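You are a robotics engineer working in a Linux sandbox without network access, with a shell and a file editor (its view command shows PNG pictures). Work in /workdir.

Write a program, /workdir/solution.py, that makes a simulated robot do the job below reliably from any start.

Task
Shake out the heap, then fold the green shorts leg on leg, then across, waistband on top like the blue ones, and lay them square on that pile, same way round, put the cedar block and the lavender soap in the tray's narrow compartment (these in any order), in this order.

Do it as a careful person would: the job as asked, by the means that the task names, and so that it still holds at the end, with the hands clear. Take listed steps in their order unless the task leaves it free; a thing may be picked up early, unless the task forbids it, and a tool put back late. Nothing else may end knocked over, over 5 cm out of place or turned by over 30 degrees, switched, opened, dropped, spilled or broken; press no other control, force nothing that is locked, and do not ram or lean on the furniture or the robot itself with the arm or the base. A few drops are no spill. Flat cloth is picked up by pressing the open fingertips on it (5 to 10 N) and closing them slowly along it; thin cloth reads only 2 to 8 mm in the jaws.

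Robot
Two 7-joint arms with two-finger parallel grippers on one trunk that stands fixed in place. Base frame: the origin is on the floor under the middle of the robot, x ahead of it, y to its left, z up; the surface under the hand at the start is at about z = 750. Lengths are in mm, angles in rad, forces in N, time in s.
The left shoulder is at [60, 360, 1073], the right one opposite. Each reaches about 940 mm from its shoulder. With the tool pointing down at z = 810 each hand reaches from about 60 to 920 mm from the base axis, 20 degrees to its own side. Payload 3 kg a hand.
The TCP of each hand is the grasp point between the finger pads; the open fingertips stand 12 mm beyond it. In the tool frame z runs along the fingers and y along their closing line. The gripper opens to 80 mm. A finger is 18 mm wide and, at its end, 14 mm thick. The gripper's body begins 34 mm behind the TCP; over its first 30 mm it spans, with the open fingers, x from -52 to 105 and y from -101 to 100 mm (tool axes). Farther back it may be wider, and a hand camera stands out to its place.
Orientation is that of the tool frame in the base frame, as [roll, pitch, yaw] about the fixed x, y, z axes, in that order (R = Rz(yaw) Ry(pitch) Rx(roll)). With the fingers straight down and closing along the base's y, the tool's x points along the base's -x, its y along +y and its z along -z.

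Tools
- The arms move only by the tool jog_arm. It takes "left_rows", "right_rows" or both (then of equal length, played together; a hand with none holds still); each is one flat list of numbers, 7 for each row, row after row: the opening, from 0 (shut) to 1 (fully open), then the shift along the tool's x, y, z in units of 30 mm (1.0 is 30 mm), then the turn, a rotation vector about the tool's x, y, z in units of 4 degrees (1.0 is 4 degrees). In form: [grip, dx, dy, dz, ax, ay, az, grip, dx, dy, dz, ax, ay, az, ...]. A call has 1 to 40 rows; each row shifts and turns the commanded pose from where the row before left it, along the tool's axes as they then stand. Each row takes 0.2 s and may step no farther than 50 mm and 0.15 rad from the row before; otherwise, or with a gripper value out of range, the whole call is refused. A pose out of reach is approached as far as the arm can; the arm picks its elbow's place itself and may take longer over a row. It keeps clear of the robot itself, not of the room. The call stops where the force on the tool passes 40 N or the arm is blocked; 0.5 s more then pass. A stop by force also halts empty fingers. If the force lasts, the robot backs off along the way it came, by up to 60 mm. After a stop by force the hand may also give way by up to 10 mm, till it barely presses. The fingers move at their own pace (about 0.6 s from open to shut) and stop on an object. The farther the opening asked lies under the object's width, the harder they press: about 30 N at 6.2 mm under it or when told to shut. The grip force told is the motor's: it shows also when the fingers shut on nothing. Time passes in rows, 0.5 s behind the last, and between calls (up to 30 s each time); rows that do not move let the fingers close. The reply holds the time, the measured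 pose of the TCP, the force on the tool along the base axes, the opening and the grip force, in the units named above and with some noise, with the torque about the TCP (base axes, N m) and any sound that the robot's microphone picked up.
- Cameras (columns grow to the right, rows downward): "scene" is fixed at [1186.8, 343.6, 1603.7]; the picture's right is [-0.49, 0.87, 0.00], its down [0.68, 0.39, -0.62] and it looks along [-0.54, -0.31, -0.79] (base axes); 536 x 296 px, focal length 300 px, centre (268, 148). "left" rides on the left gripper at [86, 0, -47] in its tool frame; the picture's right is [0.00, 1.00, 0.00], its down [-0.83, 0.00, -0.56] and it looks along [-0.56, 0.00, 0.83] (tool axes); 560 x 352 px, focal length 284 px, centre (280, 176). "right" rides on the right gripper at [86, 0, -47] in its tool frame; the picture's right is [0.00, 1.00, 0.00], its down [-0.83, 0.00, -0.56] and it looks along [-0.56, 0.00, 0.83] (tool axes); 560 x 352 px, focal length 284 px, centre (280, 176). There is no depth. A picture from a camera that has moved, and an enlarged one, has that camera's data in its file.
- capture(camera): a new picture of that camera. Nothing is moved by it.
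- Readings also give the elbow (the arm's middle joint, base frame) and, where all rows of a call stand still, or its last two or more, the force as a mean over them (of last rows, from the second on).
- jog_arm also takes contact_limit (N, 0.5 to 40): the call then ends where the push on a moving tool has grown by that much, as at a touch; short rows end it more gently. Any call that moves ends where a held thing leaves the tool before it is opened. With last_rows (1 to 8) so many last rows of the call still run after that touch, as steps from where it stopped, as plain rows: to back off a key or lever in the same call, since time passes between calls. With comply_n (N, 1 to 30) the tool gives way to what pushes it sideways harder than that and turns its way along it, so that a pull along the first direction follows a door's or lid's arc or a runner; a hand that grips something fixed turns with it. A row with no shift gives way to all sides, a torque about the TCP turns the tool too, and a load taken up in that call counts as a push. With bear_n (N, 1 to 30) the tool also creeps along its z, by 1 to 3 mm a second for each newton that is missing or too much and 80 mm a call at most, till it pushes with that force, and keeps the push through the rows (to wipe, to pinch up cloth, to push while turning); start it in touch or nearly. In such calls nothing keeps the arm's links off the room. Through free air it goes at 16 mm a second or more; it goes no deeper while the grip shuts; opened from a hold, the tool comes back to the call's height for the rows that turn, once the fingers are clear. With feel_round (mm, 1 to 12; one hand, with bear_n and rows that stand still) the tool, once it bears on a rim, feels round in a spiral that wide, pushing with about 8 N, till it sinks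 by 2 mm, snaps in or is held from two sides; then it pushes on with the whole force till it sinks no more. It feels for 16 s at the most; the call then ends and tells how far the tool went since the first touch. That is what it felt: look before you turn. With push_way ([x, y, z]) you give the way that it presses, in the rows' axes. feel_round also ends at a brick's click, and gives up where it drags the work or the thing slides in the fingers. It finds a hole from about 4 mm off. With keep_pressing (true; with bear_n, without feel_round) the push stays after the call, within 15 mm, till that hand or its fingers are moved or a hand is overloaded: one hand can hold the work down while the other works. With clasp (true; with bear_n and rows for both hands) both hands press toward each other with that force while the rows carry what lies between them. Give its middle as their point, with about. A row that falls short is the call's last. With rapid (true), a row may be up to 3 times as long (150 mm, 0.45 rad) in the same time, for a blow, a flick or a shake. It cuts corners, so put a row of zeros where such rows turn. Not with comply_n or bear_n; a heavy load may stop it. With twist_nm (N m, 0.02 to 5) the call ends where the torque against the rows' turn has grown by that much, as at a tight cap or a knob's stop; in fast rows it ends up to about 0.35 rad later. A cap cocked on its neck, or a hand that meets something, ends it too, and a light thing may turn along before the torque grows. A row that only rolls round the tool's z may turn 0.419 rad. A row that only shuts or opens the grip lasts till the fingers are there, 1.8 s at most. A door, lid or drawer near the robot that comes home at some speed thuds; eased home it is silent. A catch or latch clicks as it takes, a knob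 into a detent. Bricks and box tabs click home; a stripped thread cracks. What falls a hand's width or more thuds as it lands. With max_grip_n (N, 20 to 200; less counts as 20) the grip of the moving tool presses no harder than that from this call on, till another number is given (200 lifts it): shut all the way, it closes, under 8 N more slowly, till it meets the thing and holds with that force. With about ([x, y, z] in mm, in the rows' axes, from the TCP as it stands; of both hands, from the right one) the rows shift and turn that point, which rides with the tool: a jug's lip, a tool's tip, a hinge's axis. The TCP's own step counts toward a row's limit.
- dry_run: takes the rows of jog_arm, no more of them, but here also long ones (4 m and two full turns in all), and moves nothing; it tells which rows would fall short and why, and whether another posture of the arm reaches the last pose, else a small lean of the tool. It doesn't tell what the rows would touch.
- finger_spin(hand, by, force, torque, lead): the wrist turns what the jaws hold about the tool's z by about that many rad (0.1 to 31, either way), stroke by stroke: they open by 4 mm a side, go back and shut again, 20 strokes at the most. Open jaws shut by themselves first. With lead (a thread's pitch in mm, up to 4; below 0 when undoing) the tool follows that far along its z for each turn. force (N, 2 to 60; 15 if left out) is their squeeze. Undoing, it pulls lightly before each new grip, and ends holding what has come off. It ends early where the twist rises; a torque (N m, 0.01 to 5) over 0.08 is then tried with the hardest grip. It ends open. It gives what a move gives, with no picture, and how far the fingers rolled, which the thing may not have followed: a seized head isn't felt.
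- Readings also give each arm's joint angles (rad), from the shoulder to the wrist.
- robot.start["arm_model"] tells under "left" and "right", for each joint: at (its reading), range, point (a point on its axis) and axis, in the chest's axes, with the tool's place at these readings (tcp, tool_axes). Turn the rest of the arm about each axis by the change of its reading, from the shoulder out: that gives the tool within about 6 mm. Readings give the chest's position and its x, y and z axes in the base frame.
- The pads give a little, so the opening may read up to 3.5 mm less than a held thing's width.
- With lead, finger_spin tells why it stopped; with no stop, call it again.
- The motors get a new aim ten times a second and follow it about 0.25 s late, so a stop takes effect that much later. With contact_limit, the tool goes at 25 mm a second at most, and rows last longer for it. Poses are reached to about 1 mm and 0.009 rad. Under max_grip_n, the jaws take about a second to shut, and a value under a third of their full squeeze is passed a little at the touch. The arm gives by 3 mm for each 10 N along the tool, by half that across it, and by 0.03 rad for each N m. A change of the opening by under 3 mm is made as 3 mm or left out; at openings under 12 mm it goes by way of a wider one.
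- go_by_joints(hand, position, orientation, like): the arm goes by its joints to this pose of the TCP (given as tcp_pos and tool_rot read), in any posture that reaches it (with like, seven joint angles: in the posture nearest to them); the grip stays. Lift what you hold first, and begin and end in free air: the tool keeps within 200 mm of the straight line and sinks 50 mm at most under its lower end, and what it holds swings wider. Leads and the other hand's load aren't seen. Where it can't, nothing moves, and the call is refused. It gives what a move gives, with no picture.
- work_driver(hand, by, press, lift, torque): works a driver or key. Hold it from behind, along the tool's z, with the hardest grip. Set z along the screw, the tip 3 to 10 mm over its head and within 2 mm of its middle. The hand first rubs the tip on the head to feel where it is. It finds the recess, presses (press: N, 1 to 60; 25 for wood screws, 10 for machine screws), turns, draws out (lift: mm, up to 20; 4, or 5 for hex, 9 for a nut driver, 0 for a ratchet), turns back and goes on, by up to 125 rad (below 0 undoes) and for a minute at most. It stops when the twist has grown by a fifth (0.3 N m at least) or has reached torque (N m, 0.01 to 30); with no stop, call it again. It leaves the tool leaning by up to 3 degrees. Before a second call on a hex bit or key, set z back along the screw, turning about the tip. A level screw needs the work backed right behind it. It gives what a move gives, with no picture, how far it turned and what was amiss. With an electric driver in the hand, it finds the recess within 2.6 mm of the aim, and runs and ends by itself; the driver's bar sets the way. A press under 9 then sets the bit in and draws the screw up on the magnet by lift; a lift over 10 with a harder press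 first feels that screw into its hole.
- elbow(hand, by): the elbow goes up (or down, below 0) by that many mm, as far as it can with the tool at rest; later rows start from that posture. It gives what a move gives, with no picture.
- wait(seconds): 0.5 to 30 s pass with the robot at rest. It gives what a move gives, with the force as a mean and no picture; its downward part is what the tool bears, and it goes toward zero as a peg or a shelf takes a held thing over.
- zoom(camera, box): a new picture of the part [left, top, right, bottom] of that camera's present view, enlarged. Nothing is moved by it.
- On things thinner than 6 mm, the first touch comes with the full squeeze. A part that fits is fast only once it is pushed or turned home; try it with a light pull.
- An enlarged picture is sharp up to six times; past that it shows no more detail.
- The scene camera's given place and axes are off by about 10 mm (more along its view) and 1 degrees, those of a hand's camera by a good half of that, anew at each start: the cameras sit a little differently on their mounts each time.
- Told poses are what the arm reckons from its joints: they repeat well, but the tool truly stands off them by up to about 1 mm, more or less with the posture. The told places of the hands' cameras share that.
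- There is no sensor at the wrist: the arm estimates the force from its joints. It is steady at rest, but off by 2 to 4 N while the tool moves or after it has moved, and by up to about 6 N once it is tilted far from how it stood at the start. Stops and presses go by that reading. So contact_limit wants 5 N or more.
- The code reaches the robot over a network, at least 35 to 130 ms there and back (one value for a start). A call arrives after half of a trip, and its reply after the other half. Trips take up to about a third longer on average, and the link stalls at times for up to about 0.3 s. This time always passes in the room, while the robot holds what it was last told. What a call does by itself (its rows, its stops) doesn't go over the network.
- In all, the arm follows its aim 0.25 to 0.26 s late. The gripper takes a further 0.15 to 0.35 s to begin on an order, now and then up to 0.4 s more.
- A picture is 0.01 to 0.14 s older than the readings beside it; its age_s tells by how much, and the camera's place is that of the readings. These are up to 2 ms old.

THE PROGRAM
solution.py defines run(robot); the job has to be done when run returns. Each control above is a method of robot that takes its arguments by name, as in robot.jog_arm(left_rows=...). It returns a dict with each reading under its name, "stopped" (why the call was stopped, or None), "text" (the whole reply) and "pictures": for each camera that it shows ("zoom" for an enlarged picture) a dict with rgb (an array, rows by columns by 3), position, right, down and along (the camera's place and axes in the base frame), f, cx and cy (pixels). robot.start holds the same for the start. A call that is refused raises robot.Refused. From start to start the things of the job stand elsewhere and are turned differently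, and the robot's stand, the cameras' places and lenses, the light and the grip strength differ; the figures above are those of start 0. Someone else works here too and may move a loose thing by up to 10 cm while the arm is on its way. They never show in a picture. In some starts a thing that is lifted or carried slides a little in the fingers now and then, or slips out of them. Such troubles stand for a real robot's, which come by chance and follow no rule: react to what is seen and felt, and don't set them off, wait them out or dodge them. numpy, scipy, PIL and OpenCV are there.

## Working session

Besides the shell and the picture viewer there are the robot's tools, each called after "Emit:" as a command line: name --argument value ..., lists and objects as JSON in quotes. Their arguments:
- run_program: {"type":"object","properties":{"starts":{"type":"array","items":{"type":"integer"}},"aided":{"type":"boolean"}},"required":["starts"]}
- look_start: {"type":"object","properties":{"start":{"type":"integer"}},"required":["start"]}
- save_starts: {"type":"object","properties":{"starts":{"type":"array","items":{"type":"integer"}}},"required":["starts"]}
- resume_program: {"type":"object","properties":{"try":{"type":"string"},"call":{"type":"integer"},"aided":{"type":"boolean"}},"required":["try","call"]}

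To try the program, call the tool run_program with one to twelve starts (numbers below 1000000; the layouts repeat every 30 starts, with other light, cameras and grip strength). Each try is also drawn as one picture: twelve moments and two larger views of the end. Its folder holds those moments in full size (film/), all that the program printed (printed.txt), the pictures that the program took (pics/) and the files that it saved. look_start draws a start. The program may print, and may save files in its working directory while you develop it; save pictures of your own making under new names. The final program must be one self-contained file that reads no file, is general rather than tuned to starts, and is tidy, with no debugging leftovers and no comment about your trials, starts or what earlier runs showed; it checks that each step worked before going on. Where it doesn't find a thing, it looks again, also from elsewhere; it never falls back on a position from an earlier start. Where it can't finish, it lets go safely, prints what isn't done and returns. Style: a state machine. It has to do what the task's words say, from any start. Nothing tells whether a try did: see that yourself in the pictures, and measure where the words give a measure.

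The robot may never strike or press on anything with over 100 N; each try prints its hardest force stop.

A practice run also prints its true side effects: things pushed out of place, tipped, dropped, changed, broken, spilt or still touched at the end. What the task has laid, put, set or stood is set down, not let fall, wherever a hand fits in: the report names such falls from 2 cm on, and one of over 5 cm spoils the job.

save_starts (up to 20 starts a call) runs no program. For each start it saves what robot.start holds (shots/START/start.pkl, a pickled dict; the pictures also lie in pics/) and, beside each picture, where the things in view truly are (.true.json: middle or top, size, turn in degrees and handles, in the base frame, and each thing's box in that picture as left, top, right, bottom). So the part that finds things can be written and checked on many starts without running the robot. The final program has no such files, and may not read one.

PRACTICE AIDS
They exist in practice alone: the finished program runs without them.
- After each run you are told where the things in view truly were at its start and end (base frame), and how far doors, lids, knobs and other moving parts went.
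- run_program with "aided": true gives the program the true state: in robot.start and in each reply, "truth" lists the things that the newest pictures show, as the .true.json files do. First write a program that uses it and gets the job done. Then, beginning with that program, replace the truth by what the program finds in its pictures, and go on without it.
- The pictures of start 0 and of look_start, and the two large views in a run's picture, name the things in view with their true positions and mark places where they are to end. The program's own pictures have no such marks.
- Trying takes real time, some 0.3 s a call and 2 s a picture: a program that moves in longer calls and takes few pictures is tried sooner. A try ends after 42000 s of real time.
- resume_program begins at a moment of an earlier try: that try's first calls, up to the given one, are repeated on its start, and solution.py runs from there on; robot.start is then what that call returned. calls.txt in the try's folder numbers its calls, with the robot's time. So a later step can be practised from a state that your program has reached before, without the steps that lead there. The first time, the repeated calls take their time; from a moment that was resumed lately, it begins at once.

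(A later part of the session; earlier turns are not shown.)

View /tmp/t.png

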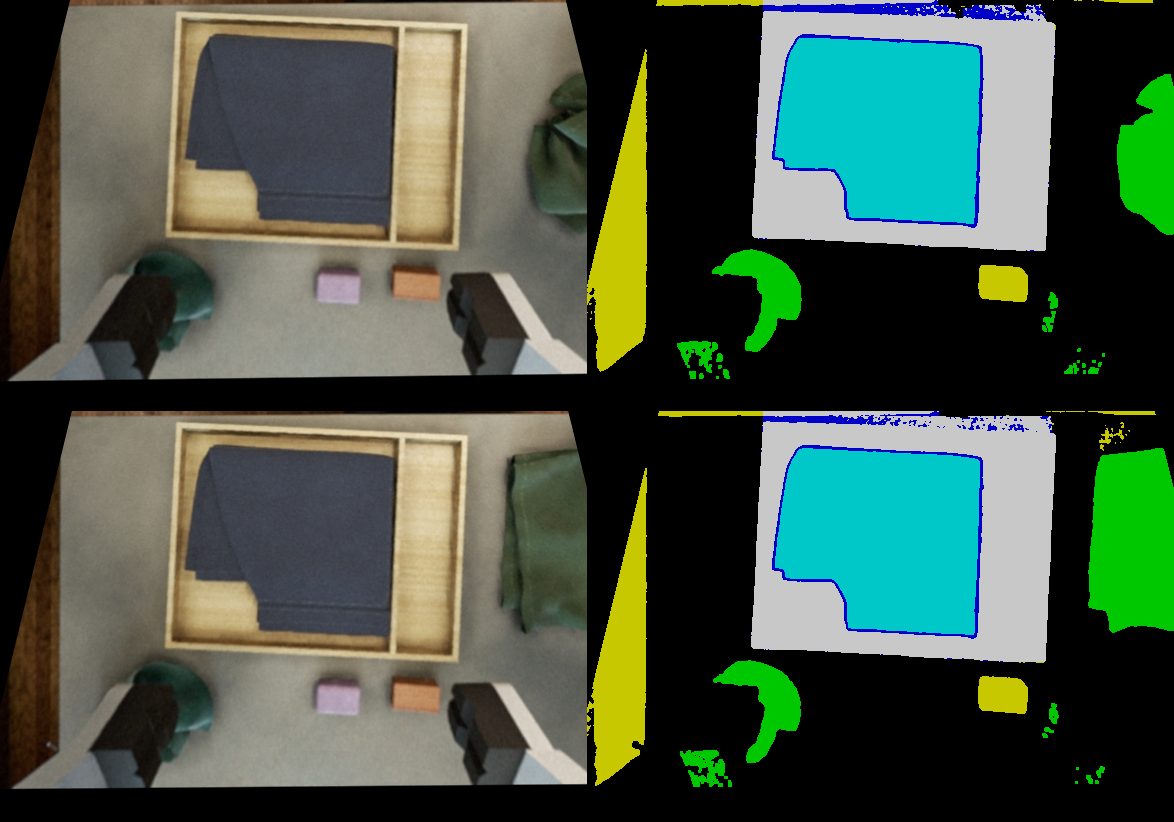

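```bash
cd /workdir && wc -l dev/core.py dev/vis.py dev/cal.py dev/cloth.py dev/job.py solution.py && cmp solution.py dev/clean_B.py && cat dev/job.py
```

```text
   306 dev/core.py
   173 dev/vis.py
    70 dev/cal.py
   246 dev/cloth.py
   721 dev/job.py
  1516 solution.py
  3032 total


# ---------------------------------------------------------------- the job

# Views are (eye, target, yaw) of a hand's camera.
SURVEY = [{"left": ([600, 300, 1200], [600, 0, 750], -90), "right": ([600, -520, 1150], [600, -280, 750], 90)},
          {"left": ([720, 130, 1180], [560, 20, 750], -180), "right": ([740, -330, 1150], [580, -330, 750], 180)},
          {"left": ([380, 190, 1330], [600, 190, 750], 0), "right": ([470, -340, 1200], [580, -340, 750], 0)}]
OVERVIEW = SURVEY[-1]
SIDE_VIEW = ([480, -400, 950], [480, 0, 950], 90)
TAIL_VIEW = ([520, -230, 1130], [520, 60, 750], 90)
BLOCK_VIEWS = [(380, 120, 1080), (330, 300, 1150), (330, -60, 1150), (200, 130, 1080)]
BLOCK_SPOTS = {"cedar block": -45.0, "lavender soap": 75.0}

UNTANGLED = 630.0          # how long the shorts hang from one corner when no fold is left in them
BITE = 30.0                # how far inside a corner the fingers pinch
WAIST_BITE = 25.0
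CROSS_HOLD = {"left": 21.0, "right": 233.0}     # from the middle fold to the pinches that make the cross fold
CROSS_SLANT = {"left": 10.0, "right": 0.0}      # keeps the wrists apart there
PRESS = 7.0
WIDEST = {"waist": 345.0, "seam": 450.0, "hems": 500.0, "ends": 500.0}
FARTHEST_WAIST = 804.0     # beyond this x the arms get in each other's way along the middle line
TENSION = 8.0              # keeps both layers of the waistband together; more rolls it over
DRAW_IN = [(460, 320), (420, 275), (320, 170), (200, 70), (100, 45), (80, 28)]
SWING = [(-76, 8, 307), (41, 8, 318), (157, 8, 328), (146, 8, 230), (143, 8, 117), (92, 5, 93), (61, 3, 69),
         (31, 2, 46), (0, 0, 24)]
FOLD_REST = np.array([-239.0, -135.0])     # in the pile's frame, the point between the hands as they let go
BAND_END = np.array([-28.0, -150.0])       # in the pile's frame too
NEAT = [17.0, 18.0, 19.0, 21.0, 23.0, 25.0]    # how far edges and size may be off the pile's, folding after folding
PATIENCE = {"survey": 4, "look": 60, "seek_block": 14, "take_block": 20}


class Mishap(Exception):
    """A step did not work out; the hands let go and the job looks afresh."""


def view(hand, eye, target, yaw):
    pos, rot = camera_pose(np.array(eye, float), target, yaw)
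    own, tilt = yaw_and_tilt(hand, pos, rot)
    return Way(pos, yaw + wrap(own - yaw), tilt, 1.0)


def above(hand, pinch):
    """The waypoint that puts a hand's camera straight over a pinch's corner, turned as little as may be."""
    for yaw in pinch.yaw + np.array(sorted(range(-180, 180, 15), key=abs)):
        for lean in (20.0, 32.0):
            tilt = -lean * direction(yaw)
            rot = orientation(yaw, tilt)
            pos = at(pinch.corner.tip, TABLE_Z + 240.0) - rot @ CAMERA_AT
            if attainable(hand, pos, rot) and abs(wrist_yaw(hand, pos, yaw) - yaw) < 1.0:
                return Way(pos, yaw, tilt, pinch.opening / 80.0)
    raise Mishap("a place is out of reach")


def hovering(pinches):
    """Waypoints over the pinches; two hands that end close together come in from their own sides."""
    middle = np.mean([p.pos for p in pinches.values()], 0)
    return {h: Way(p.pos + 75.0 * UP + unit(p.pos - middle) * max(150.0 - np.linalg.norm(p.pos - middle), 0.0),
                   p.yaw, p.tilt, p.opening / 80.0) for h, p in pinches.items()}


def apart(pair):
    return np.linalg.norm(pair[0].tip - pair[1].tip)


class Job:
    """A state machine: each state is a method that returns the next one, or None at the end."""

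    def __init__(self, robot):
        self.arms = Arms(robot)
        self.visits = Counter()
        self.recover = self.survey
        self.mount = {hand: np.zeros(6) for hand in HANDS}
        self.near = self.left = self.tray = self.pile = None
        self.blocks = {}
        self.cloth = self.pinches = self.hold = self.yaws = self.apex = None
        self.lays = ["heap"]           # by what hold the shorts were laid down, each time
        self.held = []                 # where the hands last let go of them
        self.missed = []               # tips at which the heap was pinched
        self.misses = self.shakes = 0
        self.span = self.length = 0.0
        self.neat = False
        self.loose = list(BLOCKS)
        self.block = self.carry = None

    def run(self):
        state = self.survey
        while state:
            name = state.__name__
            self.visits[name] += 1
            state = self.step(state) if self.visits[name] <= PATIENCE.get(name, 100) else self.finish()

    def step(self, state):
        try:
            return state()
        except (Mishap, ValueError, self.arms.robot.Refused):
            return self.recover

    def finish(self):
        """Takes the hands clear and tells what isn't done."""
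        with suppress(self.arms.robot.Refused):
            self.overview()
        undone = [f"put the {name} in the narrow compartment" for name in self.loose]
        if not self.neat:
            undone.insert(0, "fold the green shorts and lay them square on the pile")
        if not self.visits["shake_out"]:
            undone.insert(0, "shake out the heap")
        print("Not done: " + "; ".join(undone) + "." if undone else "The job is done.")

    # ------------------------------------------------------------ moving and seeing

    def go(self, ways, **options):
        if not self.arms.move(ways, **options):
            raise Mishap("a move was stopped")

    def travel(self, ways):
        """Takes empty hands up from the work and then to their places."""
        routes = {}
        for hand, way in ways.items():
            pos = self.arms.aim[hand][0]
            routes[hand] = [Way(at(pos, max(pos[2], TABLE_Z + 125.0))), way]
        if all(np.allclose(route[0].pos, self.arms.aim[h][0]) for h, route in routes.items()):
            routes = {h: route[1:] for h, route in routes.items()}
        return self.arms.move(routes, step=100.0)

    def withdraw(self, ways):
        """Takes empty hands to places high over the table; an arm that is stuck or wound up goes by its joints."""
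        arms = self.arms
        if not self.travel(ways):
            for hand in ways:
                arms.ease(hand)
                pos = arms.pos(hand)
                nearer = pos + 0.2 * (SHOULDER[hand] - pos) * (np.linalg.norm(SHOULDER[hand] - pos) > 650.0)
                arms.move({hand: Way(at(nearer, max(pos[2], TABLE_Z + 250.0)))})
        for hand, way in list(ways.items()) * 2:
            astray = np.linalg.norm(arms.pos(hand) - way.pos) > 15.0
            if (astray or arms.wound_up(hand)) and arms.pos(hand)[2] > TABLE_Z + 200.0:
                arms.jump(hand, way.pos, within_reach(hand, way.pos, orientation(way.yaw, way.tilt)))

    def overview(self):
        self.withdraw({hand: view(hand, *OVERVIEW[hand]) for hand in HANDS})

    def see(self, hand):
        return remounted(self.arms.picture(hand), self.mount[hand])

    def see_cloth(self, from_far):
        """The shorts on the table. Raised parts show truest from straight above them."""
        middle = np.mean(self.lane())
        far = ([self.near + 400.0, middle, 1330.0], [self.near + 205.0, middle, TABLE_Z], -180.0)
        for eye in (far, OVERVIEW["left"]) if from_far else (OVERVIEW["left"], far):
            self.withdraw({"left": view("left", *eye), "right": view("right", *OVERVIEW["right"])})
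            pic = self.see("left")
            self.note_blocks(pic)
            self.cloth = find_cloth(pic, self.table_map())
            if self.cloth:
                return self.cloth
        self.cloth = self.see_packet()
        return self.cloth

    def see_packet(self):
        x, y = self.tray.origin
        return find_cloth(self.see("right"), Map(x - 260, x + 260, y - 320, y + 320, 1.5), 20000.0, PILE_Z + 22.0)

    def see_pile(self, pic):
        tray = find_tray(pic, self.near)
        pile = tray and find_pile(pic, tray)
        if pile:
            self.tray, self.pile = tray, pile
        return bool(pile)

    def note_blocks(self, pic):
        grid = self.block_map()
        allowed = self.tray.distance(grid.xy) > 2.0
        seen = {name: find_block(pic, name, grid, allowed) for name in self.loose}
        self.blocks.update({name: block for name, block in seen.items() if block})
        return seen

    def see_block(self, pic, name):
        """The block as the picture shows it: on the table, in the narrow compartment or on its wall."""
        grid = self.block_map()
        allowed = (self.tray.distance(grid.xy) > 0.0) | (self.narrow().distance(grid.xy) < 12.0)
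        block = self.note_blocks(pic).get(name)
        if block and self.tray.distance(block.corners()).min() > 4.0:
            return block
        return find_block(pic, name, grid, allowed, TABLE_Z + TRAY_FLOOR) or block

    # ------------------------------------------------------------ the room

    def narrow(self):
        return Box(self.tray.world([0.0, NARROW_AT]), self.tray.yaw, NARROW)

    def stowed(self, block):
        return block is not None and self.narrow().distance(block.corners()).max() < 2.5

    def stack(self, height, margin=20.0):
        return Box(self.pile.world(-FOLDED / 2), self.pile.yaw, [*FOLDED + margin, PILE_Z + height - TABLE_Z])

    def obstacles(self):
        return [self.tray, self.stack(4.0, 0.0), *self.blocks.values()]

    def lane(self):
        """The right and left bounds of the free part of the table."""
        return max(box.corners()[:, 1].max() for box in self.obstacles()), self.left

    def table_map(self):
        return Map(self.near - 60.0, self.near + 720.0, self.tray.origin[1] - 150.0, self.left + 80.0, 2.0)

    def block_map(self):
        return Map(self.near + 10.0, self.near + 640.0, -700.0, 300.0, 1.5)

    # ------------------------------------------------------------ handling cloth

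    def holds(self, hand):
        return self.arms.grip[hand] == 0.0 and 0.8 < self.arms.gap(hand) < 30.0

    def check_hold(self, *hands):
        if not all(self.holds(hand) for hand in hands):
            raise Mishap("the cloth is not in the fingers")

    def pinch_corner(self, hand, corner, later=0.0, bite=BITE):
        """A pinch just inside the corner, or deeper where the table's edge or a thing is too near."""
        for deeper in (0.0, 10.0, 20.0, 30.0):
            xy = corner.tip + (bite + deeper) * corner.inward
            on_table = xy[0] > self.near + 32.0 and xy[1] < self.left - 22.0
            pinch = on_table and plan_pinch(hand, xy, heading(corner.inward) + 90.0, self.obstacles(), later)
            if pinch:
                pinch.corner, pinch.bite = corner, bite
                return pinch
        return None

    def choose(self, pinches, hold):
        """Takes on a pair of pinches as the next hold, if both hands can make theirs."""
        if not all(pinches.values()):
            return False
        routes = {h: [above(h, p)] if p.corner else [] for h, p in pinches.items()}
        if not self.arms.reaches({h: routes[h] + [way, Way(pinches[h].pos + 40.0 * UP), Way(pinches[h].pos)]
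                                  for h, way in hovering(pinches).items()}):
            return False
        self.pinches, self.hold, self.apex = pinches, hold, None
        return True

    def choose_corners(self, corners, hold):
        """Shares two corners out to the hands."""
        corners = sorted(corners, key=lambda c: -c.tip[1] - 0.2 * c.tip[0])
        for order in (corners, corners[::-1]) if apart(corners) > 290.0 else ():
            across = heading(order[1].tip - order[0].tip)
            if abs(wrap(across + 90.0)) > 105.0 or order[1].tip[1] > 280.0:
                continue
            pinches = {}
            for hand, corner, toward in zip(HANDS, order, (across, across + 180.0)):
                later = wrap(-90.0 - across) - 45.0 * SIDE[hand] - wrap(heading(corner.inward) - toward)
                pinches[hand] = self.pinch_corner(hand, corner, later, WAIST_BITE if hold == "waist" else BITE)
            if self.choose(pinches, hold):
                return True
        return False

    def choose_waist(self, frame):
        return self.choose_corners([self.cloth.waist_corner(frame, side) for side in (1, -1)], "waist")

    def choose_hems(self, frame):
        return self.choose_corners([self.cloth.hem_corner(frame, side) for side in (1, -1)], "hems")

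    def choose_tips(self, hold):
        """The tip that hung free and one that was held: the hems lie farthest apart, a side seam lies straight."""
        def freedom(corner):
            return min(np.linalg.norm(corner.tip - xy) for xy in self.held)

        tips = self.cloth.tips()
        pairs = [(a, b) for i, a in enumerate(tips) for b in tips[:i] if max(freedom(a), freedom(b)) > 150.0]
        pairs = sorted((pair for pair in pairs if apart(pair) > 400.0), key=apart, reverse=True)
        if hold == "seam":
            pairs = [pair for pair in pairs if apart(pair) < 530.0 and self.cloth.spans(*pair)]
        if not any(self.choose_corners(pair, hold) for pair in pairs[:3]):
            return False
        self.apex = max(HANDS, key=lambda hand: freedom(self.pinches[hand].corner))
        return True

    def choose_middle_line(self, frame):
        line = self.cloth.middle_line(frame)
        return line is not None and self.choose(
            {hand: plan_pinch(hand, xy, frame.yaw + 90.0, self.obstacles(), 90.0, 0.0, 80.0, facing=facing)
             for hand, xy, facing in zip(HANDS, line, (180.0, 0.0))}, "legs")

    def choose_cross_line(self, frame):
        start, width = self.cloth.cross_line(frame)
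        return width > CROSS_HOLD["right"] + 12.0 and self.choose(
            {hand: plan_pinch(hand, frame.world(start - [0.0, inside]), frame.yaw, self.obstacles(), leeway=0.0,
                              facing=frame.yaw - 90.0 * SIDE[hand], slant=CROSS_SLANT[hand])
             for hand, inside in CROSS_HOLD.items()}, "fold")

    def aim(self, pinches):
        """Looks at each corner from straight above, where its height doesn't shift it."""
        if not self.travel({hand: above(hand, pinch) for hand, pinch in pinches.items()}):
            raise Mishap("a hand did not get over its corner")
        better = {}
        for hand, pinch in pinches.items():
            x, y = pinch.corner.tip
            cloth = find_cloth(self.see(hand), Map(x - 130, x + 130, y - 130, y + 130, 1.5), 1500.0)
            corner = cloth and cloth.corner(-pinch.corner.inward, pinch.corner.tip, 60.0)
            if corner is None or np.linalg.norm(corner.tip - pinch.corner.tip) > 62.0:
                raise Mishap("the corner is no longer there")
            corner.inward = unit(corner.inward + pinch.corner.inward)
            better[hand] = self.pinch_corner(hand, corner, pinch.later, pinch.bite) or pinch
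        return better

    def hover(self, pinches):
        if not self.travel(hovering(pinches)):
< truncated lines 316-448 >
...    top = np.array([self.near + 150.0, right + 110.0, 1460.0])
        self.laid("heap")
        self.go({"left": [Way(arms.aim["left"][0] + 120.0 * UP), Way(top, -90.0, UPRIGHT)],
                 "right": [Way(), view("right", *SIDE_VIEW)]}, step=75.0)
        self.shake(["left"], -90.0 * UP, 2)
        self.shakes += 1
        self.length = hanging_length(self.see("right"), arms.pos("left"))
        if self.length is None:
            raise Mishap("the shorts do not hang from the hand")
        low = at(top, min(TABLE_Z + self.length + 25.0, top[2]))
        end = np.array([top[0] + 70.0, left - 140.0, max(low[2] - 190.0, TABLE_Z + 100.0)])
        self.go({"left": [Way(low), Way(end)], "right": [Way(), view("right", *TAIL_VIEW)]})
        self.check_hold("left")
        return self.take_tail if self.length > UNTANGLED or self.shakes > 6 else self.change_hold

    def change_hold(self):
        """Lays the shorts down and takes them by the tip that hung lowest."""
        self.go({"left": Way([self.near + 420.0, self.left - 170.0, TABLE_Z + 70.0])}, step=70.0)
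        self.release(["left"], 60.0)
        pinch = self.pinch_corner("left", self.tail())
        if pinch is None:
            return self.look
        self.travel({"left": Way(at(self.arms.aim["left"][0], TABLE_Z + 220.0)), "right": view("right", *SIDE_VIEW)})
        self.pinch({"left": pinch})
        return self.shake_out

    def take_tail(self):
        """The right hand takes the tip that hung lowest, so that both ends are held."""
        pinch = self.pinch_corner("right", self.tail(), 45.0)
        if pinch is None:
            raise Mishap("the lowest tip is out of reach")
        self.pinch({"right": pinch})
        self.span, self.hold, self.apex = 0.86 * self.length, "ends", None
        self.yaws = {"left": -135.0, "right": pinch.yaw + pinch.later}
        return self.spread

    def take_corners(self):
        pinches = self.aim(self.pinches)
        self.yaws = {hand: pinch.yaw + pinch.later for hand, pinch in pinches.items()}
        self.span = np.linalg.norm(pinches["left"].xy - pinches["right"].xy) - 25.0
        self.pinch(pinches)
        return self.spread

    def spread(self):
        """Shakes the shorts out between both hands and draws them onto the table over its edge."""
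        arms = self.arms
        right, left = self.lane()
        widest = min(WIDEST[self.hold], left - right - 100.0)
        middle = min(max(self.tray.corners()[:, 1].max() + 320.0, right + 45.0 + widest / 2), left - 25.0 - widest / 2)

        def both(span, *points):
            return {h: [Way([self.near + x, middle + span / 2 * SIDE[h], TABLE_Z + z], self.yaws[h], UPRIGHT)
                        for x, z in points] for h in HANDS}

        ways = both(np.clip(self.span, 260.0, widest - 40.0), (190.0, 590.0))
        self.go({h: [Way(arms.aim[h][0] + 90.0 * UP)] + ways[h] for h in HANDS}, step=60.0, hold=2)
        self.check_hold(*HANDS)
        taut = not arms.move(both(widest, (190.0, 590.0)), step=5.0, contact_limit=5.0)
        tension = (arms.force("right") - arms.force("left"))[1] / 2
        stretch = np.clip(1.8 * (TENSION - tension), 0.0, 12.0) if self.hold == "waist" else -8.0
        span = np.linalg.norm(arms.pos("left") - arms.pos("right")) + taut * stretch
        if self.apex and span < LENGTH:
            # Held along a side seam, the shorts hang out beyond the hand that has the waistband.
            middle = np.clip(middle - 55.0 * SIDE[self.apex], right + 45.0 + span / 2, left - 25.0 - span / 2)
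        self.go(both(span, (190.0, 590.0)))
        self.shake(HANDS, np.array([-100.0, 0.0, 0.0]), 2)
        self.go(both(span, (-60.0, 580.0)), step=35.0, hold=3)
        self.check_hold(*HANDS)
        far = min(458.0, FARTHEST_WAIST - self.near) if self.hold == "waist" else 458.0
        self.go(both(span, (-55.0, 170.0), (80.0, 60.0), (far - 28.0, 55.0), (far, 26.0)))
        self.check_hold(*HANDS)
        self.laid(self.hold)
        self.release(HANDS)
        arms.move({hand: Way(arms.aim[hand][0] + [35.0, 0.0, 25.0]) for hand in HANDS}, step=25.0)
        return self.look

    def let_go(self):
        """Sets down whatever cloth is still held: where it is, or from the air in the middle of the table."""
        arms = self.arms
        self.misses += 1
        holding = [hand for hand in HANDS if self.holds(hand)]
        if all(arms.pos(hand)[2] < TABLE_Z + 32.0 for hand in holding):
            holding = []
        empty = [hand for hand in HANDS if hand not in holding]
        if empty:
            self.release(empty, 60.0, 8.0)
            self.withdraw({h: Way([520.0, 430.0 * SIDE[h], 1150.0], -90.0 * SIDE[h], UPRIGHT) for h in empty})
        if holding:
            shift = [self.near + 230.0, np.mean(self.lane())] - np.mean([arms.pos(h)[:2] for h in holding], 0)
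            arms.move({h: [Way(at(arms.pos(h), 1430.0)), Way(at(arms.pos(h)[:2] + shift, 1430.0), tilt=UPRIGHT),
                           Way(at(arms.pos(h)[:2] + shift, TABLE_Z + 80.0))] for h in holding}, step=60.0)
            self.laid("heap")
            self.release(holding, 60.0)
        return self.look

    # ------------------------------------------------------------ states: folding

    def fold_legs(self):
        """Lifts the shorts by their middle line, so that leg hangs on leg, and lays them down so."""
        self.hover(self.pinches)
        self.lays.append("creased")
        self.gather("right", self.pinches["right"])
        self.press(self.pinches)
        if self.arms.gap("right") < 2.8:
            raise Mishap("only one leg is in the fingers")
        y = self.left - 130.0 - np.linalg.norm(self.pinches["left"].xy - self.pinches["right"].xy) / 2
        self.go(self.together(self.lift_off(340.0)[:-1] + [(self.near + 400.0, y, 350.0, 90.0)]), hold=2)
        self.check_hold(*HANDS)
        self.shake(HANDS, np.array([-70.0, 0.0, 0.0]), 2)
        self.go(self.together([(self.near + x, y, height, 90.0) for x, height in DRAW_IN]), step=40.0)
        self.check_hold(*HANDS)
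        self.laid("legs")
        self.release(HANDS)
        return self.look

    def check_legs(self):
        gap, frame = self.cloth.fit(LEG_ON_LEG)
        smooth = gap < 11.0 and self.cloth.area > 0.94 * LEG_ON_LEG.area
        return self.fold_across if smooth and self.choose_cross_line(frame) else self.lift_heap

    def fold_across(self):
        """Picks the shorts up along the line of the cross fold, so that both halves hang down."""
        self.see_pile(self.see("right"))
        self.pinch(self.pinches, force=8.0)
        self.lays.append("heap")
        tilts = {hand: pinch.tilt for hand, pinch in self.pinches.items()}
        self.go(self.together(self.lift_off(PILE_Z - TABLE_Z + SWING[0][2]), tilts), hold=1)
        self.check_hold(*HANDS)
        return self.lay_on_pile

    def lay_on_pile(self):
        """Swings the hanging halves out over the pile and lays them down, the fold last."""
        arms = self.arms
        ready, *swing = [(*self.pile.world(FOLD_REST + shift), PILE_Z - TABLE_Z + height, self.pile.yaw + 90.0)
                         for *shift, height in SWING]
        tilts = {"left": tilt_toward(self.pile.origin - SHOULDER["left"][:2], 25.0), "right": np.array([12.0, 0.0])}
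        self.go(self.together([ready], tilts), step=30.0, hold=8)
        self.check_hold(*HANDS)
        arms.play({h: [(way.pos, within_reach(h, way.pos, orientation(way.yaw, way.tilt)), 0.0) for way in ways]
                   for h, ways in self.together(swing, tilts).items()}, rapid=True)
        self.release(HANDS, 30.0)
        arms.move({h: Way(arms.aim[h][0] + at(self.pile.axes[0] * -45.0, 35.0)) for h in HANDS}, step=20.0)
        return self.smooth

    def smooth(self):
        """Pats the waistband's free end flat."""
        spot = at(self.pile.world(BAND_END), PILE_Z + TIP + 14.0)
        self.travel({"left": view("left", *OVERVIEW["left"])})
        if self.travel({"right": Way(spot + 80.0 * UP, self.pile.yaw, UPRIGHT, 0.45)}):
            self.arms.move({"right": [Way(spot + height * UP) for height in (15, 0, 0, 0, 70)]}, step=20.0)
        return self.check_pile

    def check_pile(self):
        """Measures the folded shorts against the pile; if they are off, they are folded anew."""
        self.overview()
        self.cloth = self.see_packet()
        if self.cloth is None:
            return self.look
        local = self.pile.local(self.cloth.outline)
        low, high = local.min(0) - PACKET.corners.min(0), local.max(0) - PACKET.corners.max(0)
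        gap, frame = self.cloth.fit(PACKET)
        off = max(abs(np.array([low, high, high - low])).max(), 3.5 * abs(wrap(frame.yaw - self.pile.yaw)))
        tolerance, *later = NEAT[min(self.visits["check_pile"], len(NEAT)) - 1:]
        flat = gap < 8.5 and self.cloth.area > 0.92 * PACKET.area
        self.neat = off < tolerance and flat and self.cloth.overhang(PACKET, frame) < 15.0
        if later and not self.neat:
            return self.fetch
        self.recover = self.put_back
        return self.seek_block

    # ------------------------------------------------------------ states: the blocks

    def plan_block(self, name, block):
        """To the narrow compartment, or to the open table first where no one grip serves both ends."""
        others = [self.stack(40.0)] + [box for other, box in self.blocks.items() if other != name]
        spot = Frame(self.tray.world([BLOCK_SPOTS[name], NARROW_AT]), self.tray.yaw)
        clear = Frame(self.tray.world([150.0, TRAY[1] / 2 + 150.0]), self.tray.yaw)
        # A block that leans on the tray's wall is gripped above the rim.
        for tips_height, near in ((5.0, others + [self.tray]), (TRAY[2] + 3.0, others)):
            carry = (plan_carry(block, tips_height, spot, TRAY_FLOOR, near, [self.stack(48.0)])
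                     or plan_carry(block, tips_height, clear, 0.0, near, near))
            if carry:
                return carry
        return None

    def holds_block(self):
        return self.arms.grip["right"] == 0.0 and self.arms.gap("right") > 15.0

    def set_down(self, pos):
        """Lowers the block till it bears. True if it got down to that place."""
        self.arms.move({"right": Way(pos - 6.0 * UP)}, step=4.0, contact_limit=7.0)
        return self.arms.pos("right")[2] < pos[2] + 9.0

    def seek_block(self):
        """Looks for the next block, from several places till it is seen."""
        if not self.loose:
            return self.check_blocks
        for x, y, z in BLOCK_VIEWS:
            eye = np.array([self.near + x, self.tray.origin[1] + y, z])
            self.travel({"right": view("right", eye, at(eye[:2] + [0.0, 60.0], TABLE_Z), 90.0)})
            self.block = self.see_block(self.see("right"), self.loose[0])
            if self.block:
                return self.take_block
        self.loose.reverse()
        return self.seek_block

    def take_block(self):
        """Comes over the block, makes sure that it is still there, and grips it."""
        arms, name, block = self.arms, self.loose[0], self.block
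        if self.stowed(block):
            self.blocks.pop(self.loose.pop(0), None)
            return self.seek_block
        carry = self.plan_block(name, block)
        if carry:
            self.travel({"right": Way(carry.take.pos + 100.0 * UP, carry.take.yaw, carry.take.tilt, carry.take.grip)})
            self.block = self.see_block(self.see("right"), name)
            if self.block is None:
                return self.seek_block
            if np.linalg.norm(block.origin - self.block.origin) > 20.0:
                return self.take_block
            carry = self.plan_block(name, self.block) or carry
        if carry is None:
            self.loose.reverse()
            return self.seek_block
        self.carry, take = carry, carry.take
        self.go({"right": [Way(take.pos + 95.0 * UP, take.yaw, take.tilt, take.grip), Way(take.pos + 34.0 * UP)]},
                step=30.0)
        arms.move({"right": Way(take.pos)}, step=5.0, contact_limit=8.0)
        if arms.pos("right")[2] > take.pos[2] + 6.0:
            raise Mishap("the fingers came down on something")
        arms.move({"right": Way(grip=0.0)}, hold=1)
        if min(abs(arms.gap("right") - width) for width in (carry.width, block.size[2])) > 7.0:
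            raise Mishap("the block is not in the fingers")
        return self.put_block

    def put_block(self):
        """Carries the block low, round the pile, and sets it down in the narrow compartment."""
        take, put = self.carry.take, self.carry.put
        height = take.pos[2] + 48.0
        start, end = self.tray.local(take.pos), self.tray.local(put.pos)
        beside = max(start[1], end[1], TRAY[1] / 2 + 45.0)
        self.go({"right": [Way(at(take.pos, height)), Way(at(self.tray.world([start[0], beside]), height)),
                           Way(at(self.tray.world([end[0], beside]), height), put.yaw, put.tilt),
                           Way(at(put.pos, height))]}, step=30.0)
        for aside in (0.0, 8.0, -8.0):
            pos = put.pos + at(self.tray.axes[1] * aside, 0.0)
            self.go({"right": [Way(at(self.arms.aim["right"][0], pos[2] + 28.0)), Way(pos + 28.0 * UP)]}, step=30.0)
            if not self.holds_block():
                raise Mishap("the block has slipped")
            if self.set_down(pos):
                self.release(["right"], 80.0 * take.grip)
                self.go({"right": Way(pos + 100.0 * UP)}, step=35.0)
                self.block = self.see_block(self.see("right"), self.loose[0])
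                return self.take_block if self.block else self.seek_block
        raise Mishap("the block does not go in")

    def put_back(self):
        """Sets a block that is still in the fingers down where it was taken."""
        arms = self.arms
        if self.holds_block():
            take, here = self.carry.take, arms.pos("right")
            if np.linalg.norm((here - take.pos)[:2]) > 10.0:
                height = take.pos[2] + 90.0
                arms.move({"right": [Way(at(here, height)), Way(at(take.pos, height), take.yaw, take.tilt),
                                     Way(take.pos + 30.0 * UP)]}, step=30.0)
            self.set_down(take.pos)
        if self.carry and arms.grip["right"] == 0.0:
            self.release(["right"], 80.0 * self.carry.take.grip)
        arms.move({"right": Way(arms.pos("right") + 70.0 * UP)}, step=35.0)
        return self.seek_block

    def check_blocks(self):
        """Sees that both blocks lie in the narrow compartment."""
        middle = self.narrow().origin
        self.travel({"right": view("right", at(middle, 1120.0), at(middle + [0.0, 40.0], TABLE_Z), 90.0)})
        pic = self.see("right")
        self.loose = [name for name in BLOCKS if not self.stowed(self.see_block(pic, name))]
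        return self.seek_block if self.loose else self.finish


def run(robot):
    Job(robot).run()
```

```bash
cd /workdir && cat dev/vis.py
```

```text
# ---------------------------------------------------------------- seeing

class Map:
    """A grid on a level plane; rows run along x, columns along y."""

    def __init__(self, x0, x1, y0, y1, cell):
        self.origin, self.cell = np.array([x0, y0], float), float(cell)
        self.xy = np.stack(np.meshgrid(np.arange(x0, x1, cell), np.arange(y0, y1, cell), indexing="ij"), -1)

    def view(self, pic, layer, z, outside=0.0):
        """A layer of the picture as it lies on the plane at height z."""
        points = np.concatenate([self.xy, np.full(self.xy.shape[:2] + (1,), z)], -1)
        pixels = (project(pic, points) - 0.5).astype(np.float32)
        return cv2.remap(layer, pixels[..., 0], pixels[..., 1], cv2.INTER_LINEAR,
                         borderMode=cv2.BORDER_CONSTANT, borderValue=outside)

    def outline(self, mask):
        contours = cv2.findContours(mask.astype(np.uint8), cv2.RETR_EXTERNAL, cv2.CHAIN_APPROX_NONE)[0]
        return self.origin + max(contours, key=cv2.contourArea)[:, 0, ::-1] * self.cell

    def area(self, mask):
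        return mask.sum() * self.cell ** 2

    def opened(self, mask, width):
        size = int(width / self.cell) | 1
        return cv2.morphologyEx(mask.astype(np.uint8), cv2.MORPH_OPEN, np.ones((size, size), np.uint8)) > 0


class Frame:
    """A place and a heading on the table."""

    def __init__(self, origin, yaw):
        self.origin, self.yaw = np.array(origin[:2], float), float(yaw)
        self.axes = np.stack([direction(yaw), direction(yaw + 90.0)])

    def world(self, local):
        return self.origin + np.asarray(local, float) @ self.axes

    def local(self, world):
        return (np.asarray(world, float)[..., :2] - self.origin) @ self.axes.T


class Box(Frame):
    """A box that stands on the table; its size is along its heading, across it and up."""

    def __init__(self, origin, yaw, size):
        super().__init__(origin, yaw)
        self.size = np.array(size, float)

    def corners(self):
        return self.world(np.array([[1, 1], [-1, 1], [-1, -1], [1, -1]]) * self.size[:2] / 2)

    def distance(self, points):
        return np.linalg.norm(np.maximum(abs(self.local(points)) - self.size[:2] / 2, 0.0), axis=-1)


def colours(pic):
    """Log ratios green/red and green/blue, and log brightness, each relative to the grey table."""
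    logs = np.log(cv2.GaussianBlur(pic["rgb"].astype(np.float32), (0, 0), 0.7) + 6.0)
    layers = np.dstack([logs[..., 1] - logs[..., 0], logs[..., 1] - logs[..., 2], logs[..., 1]])
    some = layers[::4, ::4].reshape(-1, 3)
    grey = some[(abs(some[:, 0] + 0.02) < 0.1) & (abs(some[:, 1] - 0.06) < 0.12) & (some[:, 2] > 4.4)]
    table = np.median(grey, 0) if len(grey) > 200 else np.array([-0.02, 0.07, 5.0])
    return layers - table.astype(np.float32)


def likeness(pic, stuff):
    """Above zero where the picture has that stuff's colour, in warm light or in cool."""
    red, blue, light = np.moveaxis(colours(pic), -1, 0)
    green, warm = 0.6 * red + 0.4 * blue, blue - red
    tests = {"green": (green - 0.07, red + 0.01),
             "blue": (-warm - 0.17, -0.3 - light, 0.03 - green),
             "pine": (warm + 0.35 * light - 0.15,),
             "cedar": (warm - 0.25, warm + 0.3 * light - 0.24, 0.01 - green, light + 2.2),
             "soap": (-green - 0.06, 0.14 - warm, light + 1.4),
             "table": (0.38 - warm, light + 1.15)}
    return np.min(tests[stuff], 0)


def largest(mask):
    labels, count = ndimage.label(mask)
    if count == 0:
        return mask
    return labels == 1 + np.argmax(np.bincount(labels.ravel())[1:])


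def coloured(grid, pic, stuff, z, margin=0.0):
    return grid.opened(grid.view(pic, likeness(pic, stuff), z, -1.0) > margin, 5.0)


def cloth_mask(grid, pic, z):
    return ndimage.binary_fill_holes(largest(coloured(grid, pic, "green", z)))


def rectangle(points):
    """The smallest rectangle round the points, headed within 45 degrees of the base's x."""
    yaw = wrap(cv2.minAreaRect(points.astype(np.float32))[2], 90.0)
    frame = Frame([0.0, 0.0], yaw)
    low, high = frame.local(points).min(0), frame.local(points).max(0)
    return Box(frame.world((low + high) / 2), yaw, [*(high - low), 0.0])


def find_table(pic):
    """The x of the table's near edge and the y of its left edge."""
    grid = Map(220, 900, -100, 760, 2)
    top = largest(grid.opened(coloured(grid, pic, "table", TABLE_Z), 30.0))
    if grid.area(top) < 1e5:
        return None
    near = np.percentile(np.argmax(top, 0)[top.sum(0) > 100], 25)
    left = np.percentile((top.shape[1] - np.argmax(top[:, ::-1], 1))[top.sum(1) > 100], 75)
    return grid.origin + np.array([near, left]) * grid.cell


def find_tray(pic, near):
    """Fits the tray's rim to the outline of the wood and of what lies in it."""
    grid = Map(near + 4, near + 620, -820, 60, 1.5)
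    z = TABLE_Z + TRAY[2]
    wood = grid.view(pic, likeness(pic, "pine"), z, -1.0) > 0
    parts = wood | coloured(grid, pic, "blue", z) | coloured(grid, pic, "green", z)
    filled = largest(grid.opened(ndimage.binary_fill_holes(~grid.opened(~parts, 10.0)), 20.0))
    core = largest(grid.opened(filled, 190.0))
    if grid.area(core) < 0.5 * TRAY[0] * TRAY[1]:
        return None
    outline, guess = grid.outline(filled)[::2], rectangle(grid.outline(core))

    def misfit(pose):
        return (abs(Frame(pose[:2], pose[2]).local(outline)) - TRAY[:2] / 2 - pose[3]).max(1)

    pose = np.array([*guess.origin, guess.yaw, 0.0])
    for scale in (6.0, 2.0):
        pose = optimize.least_squares(misfit, pose, loss="cauchy", f_scale=scale).x
    tray = Box(pose[:2], pose[2], TRAY)
    rim = tray.local(outline[abs(misfit(pose)) < 4.0]) / (TRAY[:2] / 2)
    sides = np.concatenate([(rim > 0.95).sum(0), (rim < -0.95).sum(0)]) * 2 * grid.cell
    return tray if np.sort(sides)[1] > 150.0 and sides.sum() > 1.2 * TRAY[:2].sum() and abs(pose[3]) < 8.0 else None


def find_pile(pic, tray):
    """The top pair's frame: at the corner of its waistband and its middle fold, x toward the waistband."""
    grid = Map(tray.origin[0] - 220, tray.origin[0] + 220, tray.origin[1] - 270, tray.origin[1] + 270, 1)
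    blue = largest(coloured(grid, pic, "blue", PILE_Z) & (tray.distance(grid.xy) == 0))
    if grid.area(blue) < 0.6 * FOLDED[0] * FOLDED[1]:
        return None
    seen = rectangle(grid.outline(blue))
    return Frame(seen.world(seen.size[:2] / 2), seen.yaw)


def find_block(pic, name, grid, allowed, floor=TABLE_Z, tolerance=6.0):
    """Fits the block's box to each patch of its colour and returns the best fit, if it is good."""
    size = np.array(BLOCKS[name][1])
    patches = []
    for margin in (0.0, 0.025):
        labels, count = ndimage.label(coloured(grid, pic, BLOCKS[name][0], floor + size[2], margin) & allowed)
        areas = np.bincount(labels.ravel()) * grid.cell ** 2 / (size[0] * size[1])
        patches += [labels == n for n in range(1, count + 1) if 0.6 < areas[n] < 2.6]
    ways = np.stack([direction(a) for a in range(0, 360, 10)], 1)
    eye, shrink = pic["position"][:2], 1.0 - size[2] / (pic["position"][2] - floor)
    best = (tolerance, None)
    for patch in patches:
        outline = grid.outline(patch)
        extent = (outline @ ways).max(0)

        def misfit(pose):
            top = Box(pose[:2], pose[2], size).corners()
            return (np.vstack([top, eye + (top - eye) * shrink]) @ ways).max(0) - 1.0 - extent

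        for yaw in (0.0, 45.0, 90.0, 135.0):
            fit = optimize.least_squares(misfit, [*outline.mean(0), yaw], loss="soft_l1", f_scale=2.0)
            if np.std(fit.fun) + 0.4 * abs(np.mean(fit.fun)) < best[0]:
                best = np.std(fit.fun) + 0.4 * abs(np.mean(fit.fun)), Box(fit.x[:2], fit.x[2], size)
    return best[1]
```

```bash
cd /workdir && sed -n 305,445p dev/job.py
```

```text
    def hover(self, pinches):
        if not self.travel(hovering(pinches)):
            raise Mishap("a hand did not get over the cloth")

    def press(self, pinches, force=PRESS, settle=3):
        """Presses the open fingertips on the cloth and closes them slowly along it."""
        arms = self.arms
        self.go({h: [Way(p.pos + 40.0 * UP), Way(p.pos - 12.0 * p.rot[:, 2])] for h, p in pinches.items()}, step=30.0)
        arms.play({h: [(*arms.aim[h], p.opening / 80.0 * part) for part in [1.0] * settle + [0.75, 0.5, 0.25, 0.0]]
                   for h, p in pinches.items()}, bear_n=force)
        if arms.last["stopped"]:
            arms.play({h: [(*arms.aim[h], 0.0)] * 2 for h in pinches})
        self.check_hold(*pinches)

    def pinch(self, pinches, **options):
        self.hover(pinches)
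        self.press(pinches, **options)

    def gather(self, hand, pinch):
        """Draws the cloth under the open fingertips half way together, and leaves it there."""
        self.go({hand: [Way(pinch.pos + 40.0 * UP), Way(pinch.pos - 10.0 * pinch.rot[:, 2])]}, step=30.0)
        self.arms.play({hand: [(*self.arms.aim[hand], g) for g in (1.0, 1.0, 1.0, 0.8, 0.6, 0.45, 0.45)]}, bear_n=6.0)
        self.go({hand: [Way(pinch.pos + 25.0 * UP), Way(pinch.pos + 50.0 * UP, grip=1.0)]}, step=25.0)

    def release(self, hands, opening=36.0, rise=0.0):
        self.arms.move({hand: Way(self.arms.aim[hand][0] + rise * UP, grip=opening / 80.0) for hand in hands})

    def shake(self, hands, stroke, times):
        arms = self.arms
        arms.play({h: [(arms.aim[h][0] + stroke * k, arms.aim[h][1], 0.0) for k in (1, 1, 0, 0) * times]
                   for h in hands}, rapid=True)
        self.check_hold(*hands)

    def together(self, stations, tilts=None):
        """Waypoints that take both pinches through stations (x, y, height, heading) of the line between them."""
        line = self.pinches["left"].xy - self.pinches["right"].xy
        half = np.linalg.norm(line) / 2
        return {h: [Way(at(np.array([x, y]) + half * SIDE[h] * direction(yaw), TABLE_Z + height),
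                        self.pinches[h].yaw + wrap(yaw - heading(line)), tilts[h] if tilts else UPRIGHT)
                    for x, y, height, yaw in stations] for h in HANDS}

    def lift_off(self, height):
        """Stations that raise both pinches from the table and turn them till the hands are side by side."""
        left, right = (self.pinches[hand].xy for hand in HANDS)
        start = heading(left - right)
        return [(*(left + right) / 2, max(height * rise, 70.0), start + wrap(90.0 - start) * part)
                for rise, part in ((0.2, 0.0), (0.5, 0.22), (0.8, 0.5), (1.0, 0.75), (1.0, 1.0))]

    def laid(self, hold):
        self.lays.append(hold)
        self.held = [self.arms.pos(hand)[:2] for hand in HANDS]
        self.misses = 0

    def tail(self):
        cloth = find_cloth(self.see("right"), self.table_map())
        if cloth is None:
            raise Mishap("the shorts are not in view")
        return cloth.corner([-0.15, -1.0])

    # ------------------------------------------------------------ states: shaking out

    def survey(self):
        """Trues up the hand cameras and finds the table, the tray, the pile and the blocks."""
        shift = np.array([30.0, -25.0, 30.0]) * (self.visits["survey"] - 1)
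        views = [(h, pic) for h, pic in self.arms.robot.start["pictures"].items() if h in HANDS]
        for poses in SURVEY:
            self.travel({h: view(h, eye + shift, target, yaw) for h, (eye, target, yaw) in poses.items()})
            views += [(hand, self.arms.picture(hand)) for hand in HANDS]
        self.mount = mount_errors(views)
        pics = [remounted(pic, self.mount[hand]) for hand, pic in views]
        edges = find_table(pics[-2])
        if edges is None:
            raise Mishap("the table is not in view")
        self.near, self.left = edges
        if not any(self.see_pile(pic) for pic in pics[::-2]):
            raise Mishap("the tray with its pile is not in view")
        for pic in pics:
            self.note_blocks(pic)
        self.recover = self.let_go
        return self.look

    def look(self):
        """Sees how the shorts lie and picks the hold that takes them furthest."""
        last = self.lays[-1]
        cloth = self.see_cloth(last == "waist")
        if cloth is None:
            return self.survey
        if last == "heap" or self.misses > 1 or cloth.area < 0.4 * FLAT.area:
            return self.lift_heap
        if last == "legs":
            return self.check_legs
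        shapes = (FLAT, TUCKED) if last == "waist" else (FLAT, TUCKED, STRADDLED)
        gap, frame = min((cloth.fit(shape) for shape in shapes), key=lambda fit: fit[0])
        if last == "waist":
            if gap < 19.0 and abs(frame.yaw) < 25.0 and self.choose_middle_line(frame):
                return self.fold_legs
            chosen = gap < 30.0 and self.choose_hems(frame)
        elif gap < 21.0:
            chosen = self.choose_waist(frame) or self.choose_hems(frame)
        else:
            twisted = last == "hems" and gap < 28.0 and abs(frame.yaw) > 155.0
            chosen = twisted and self.choose_tips("seam")
        stuck = "heap" not in self.lays[-4:]
        return self.take_corners if chosen or not stuck and self.choose_tips("hems") else self.lift_heap

    def lift_heap(self):
        """Takes the heap by one of its tips."""
        tips = self.cloth.tips() + [self.cloth.corner(direction(a)) for a in (90, 45, 0, 135, -45, 180, -90)]
        tips.sort(key=lambda c: sum(np.linalg.norm(c.tip - old) < 30.0 for old in self.missed))
        for corner in tips:
            pinch = self.pinch_corner("left", corner)
            if pinch:
                self.missed.append(corner.tip)
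                self.pinch({"left": pinch})
                self.shakes = 0
                return self.shake_out
        return self.fetch

    def fetch(self):
        """Takes the shorts by their middle, wherever they lie, to bring them back to the open table."""
        xy = self.cloth.middle
        floor = TABLE_Z + 12.0 + max(box.size[2] * (box.distance(xy) < 50.0) for box in self.obstacles())
        for hand in HANDS if xy[1] > 0.0 else HANDS[::-1]:
            pinch = plan_pinch(hand, xy, 90.0, [], floor=floor)
            if pinch:
                self.pinch({hand: pinch}, force=8.0, settle=10)
                self.go({hand: Way(pinch.pos + 100.0 * UP)})
                return self.let_go
        return self.finish

    def shake_out(self):
        """Shakes the shorts from the left hand and trails them out, their lowest tip last."""
        arms = self.arms
        right, left = self.lane()
        top = np.array([self.near + 150.0, right + 110.0, 1460.0])
        self.laid("heap")
        self.go({"left": [Way(arms.aim["left"][0] + 120.0 * UP), Way(top, -90.0, UPRIGHT)],
                 "right": [Way(), view("right", *SIDE_VIEW)]}, step=75.0)
        self.shake(["left"], -90.0 * UP, 2)
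        self.shakes += 1
```

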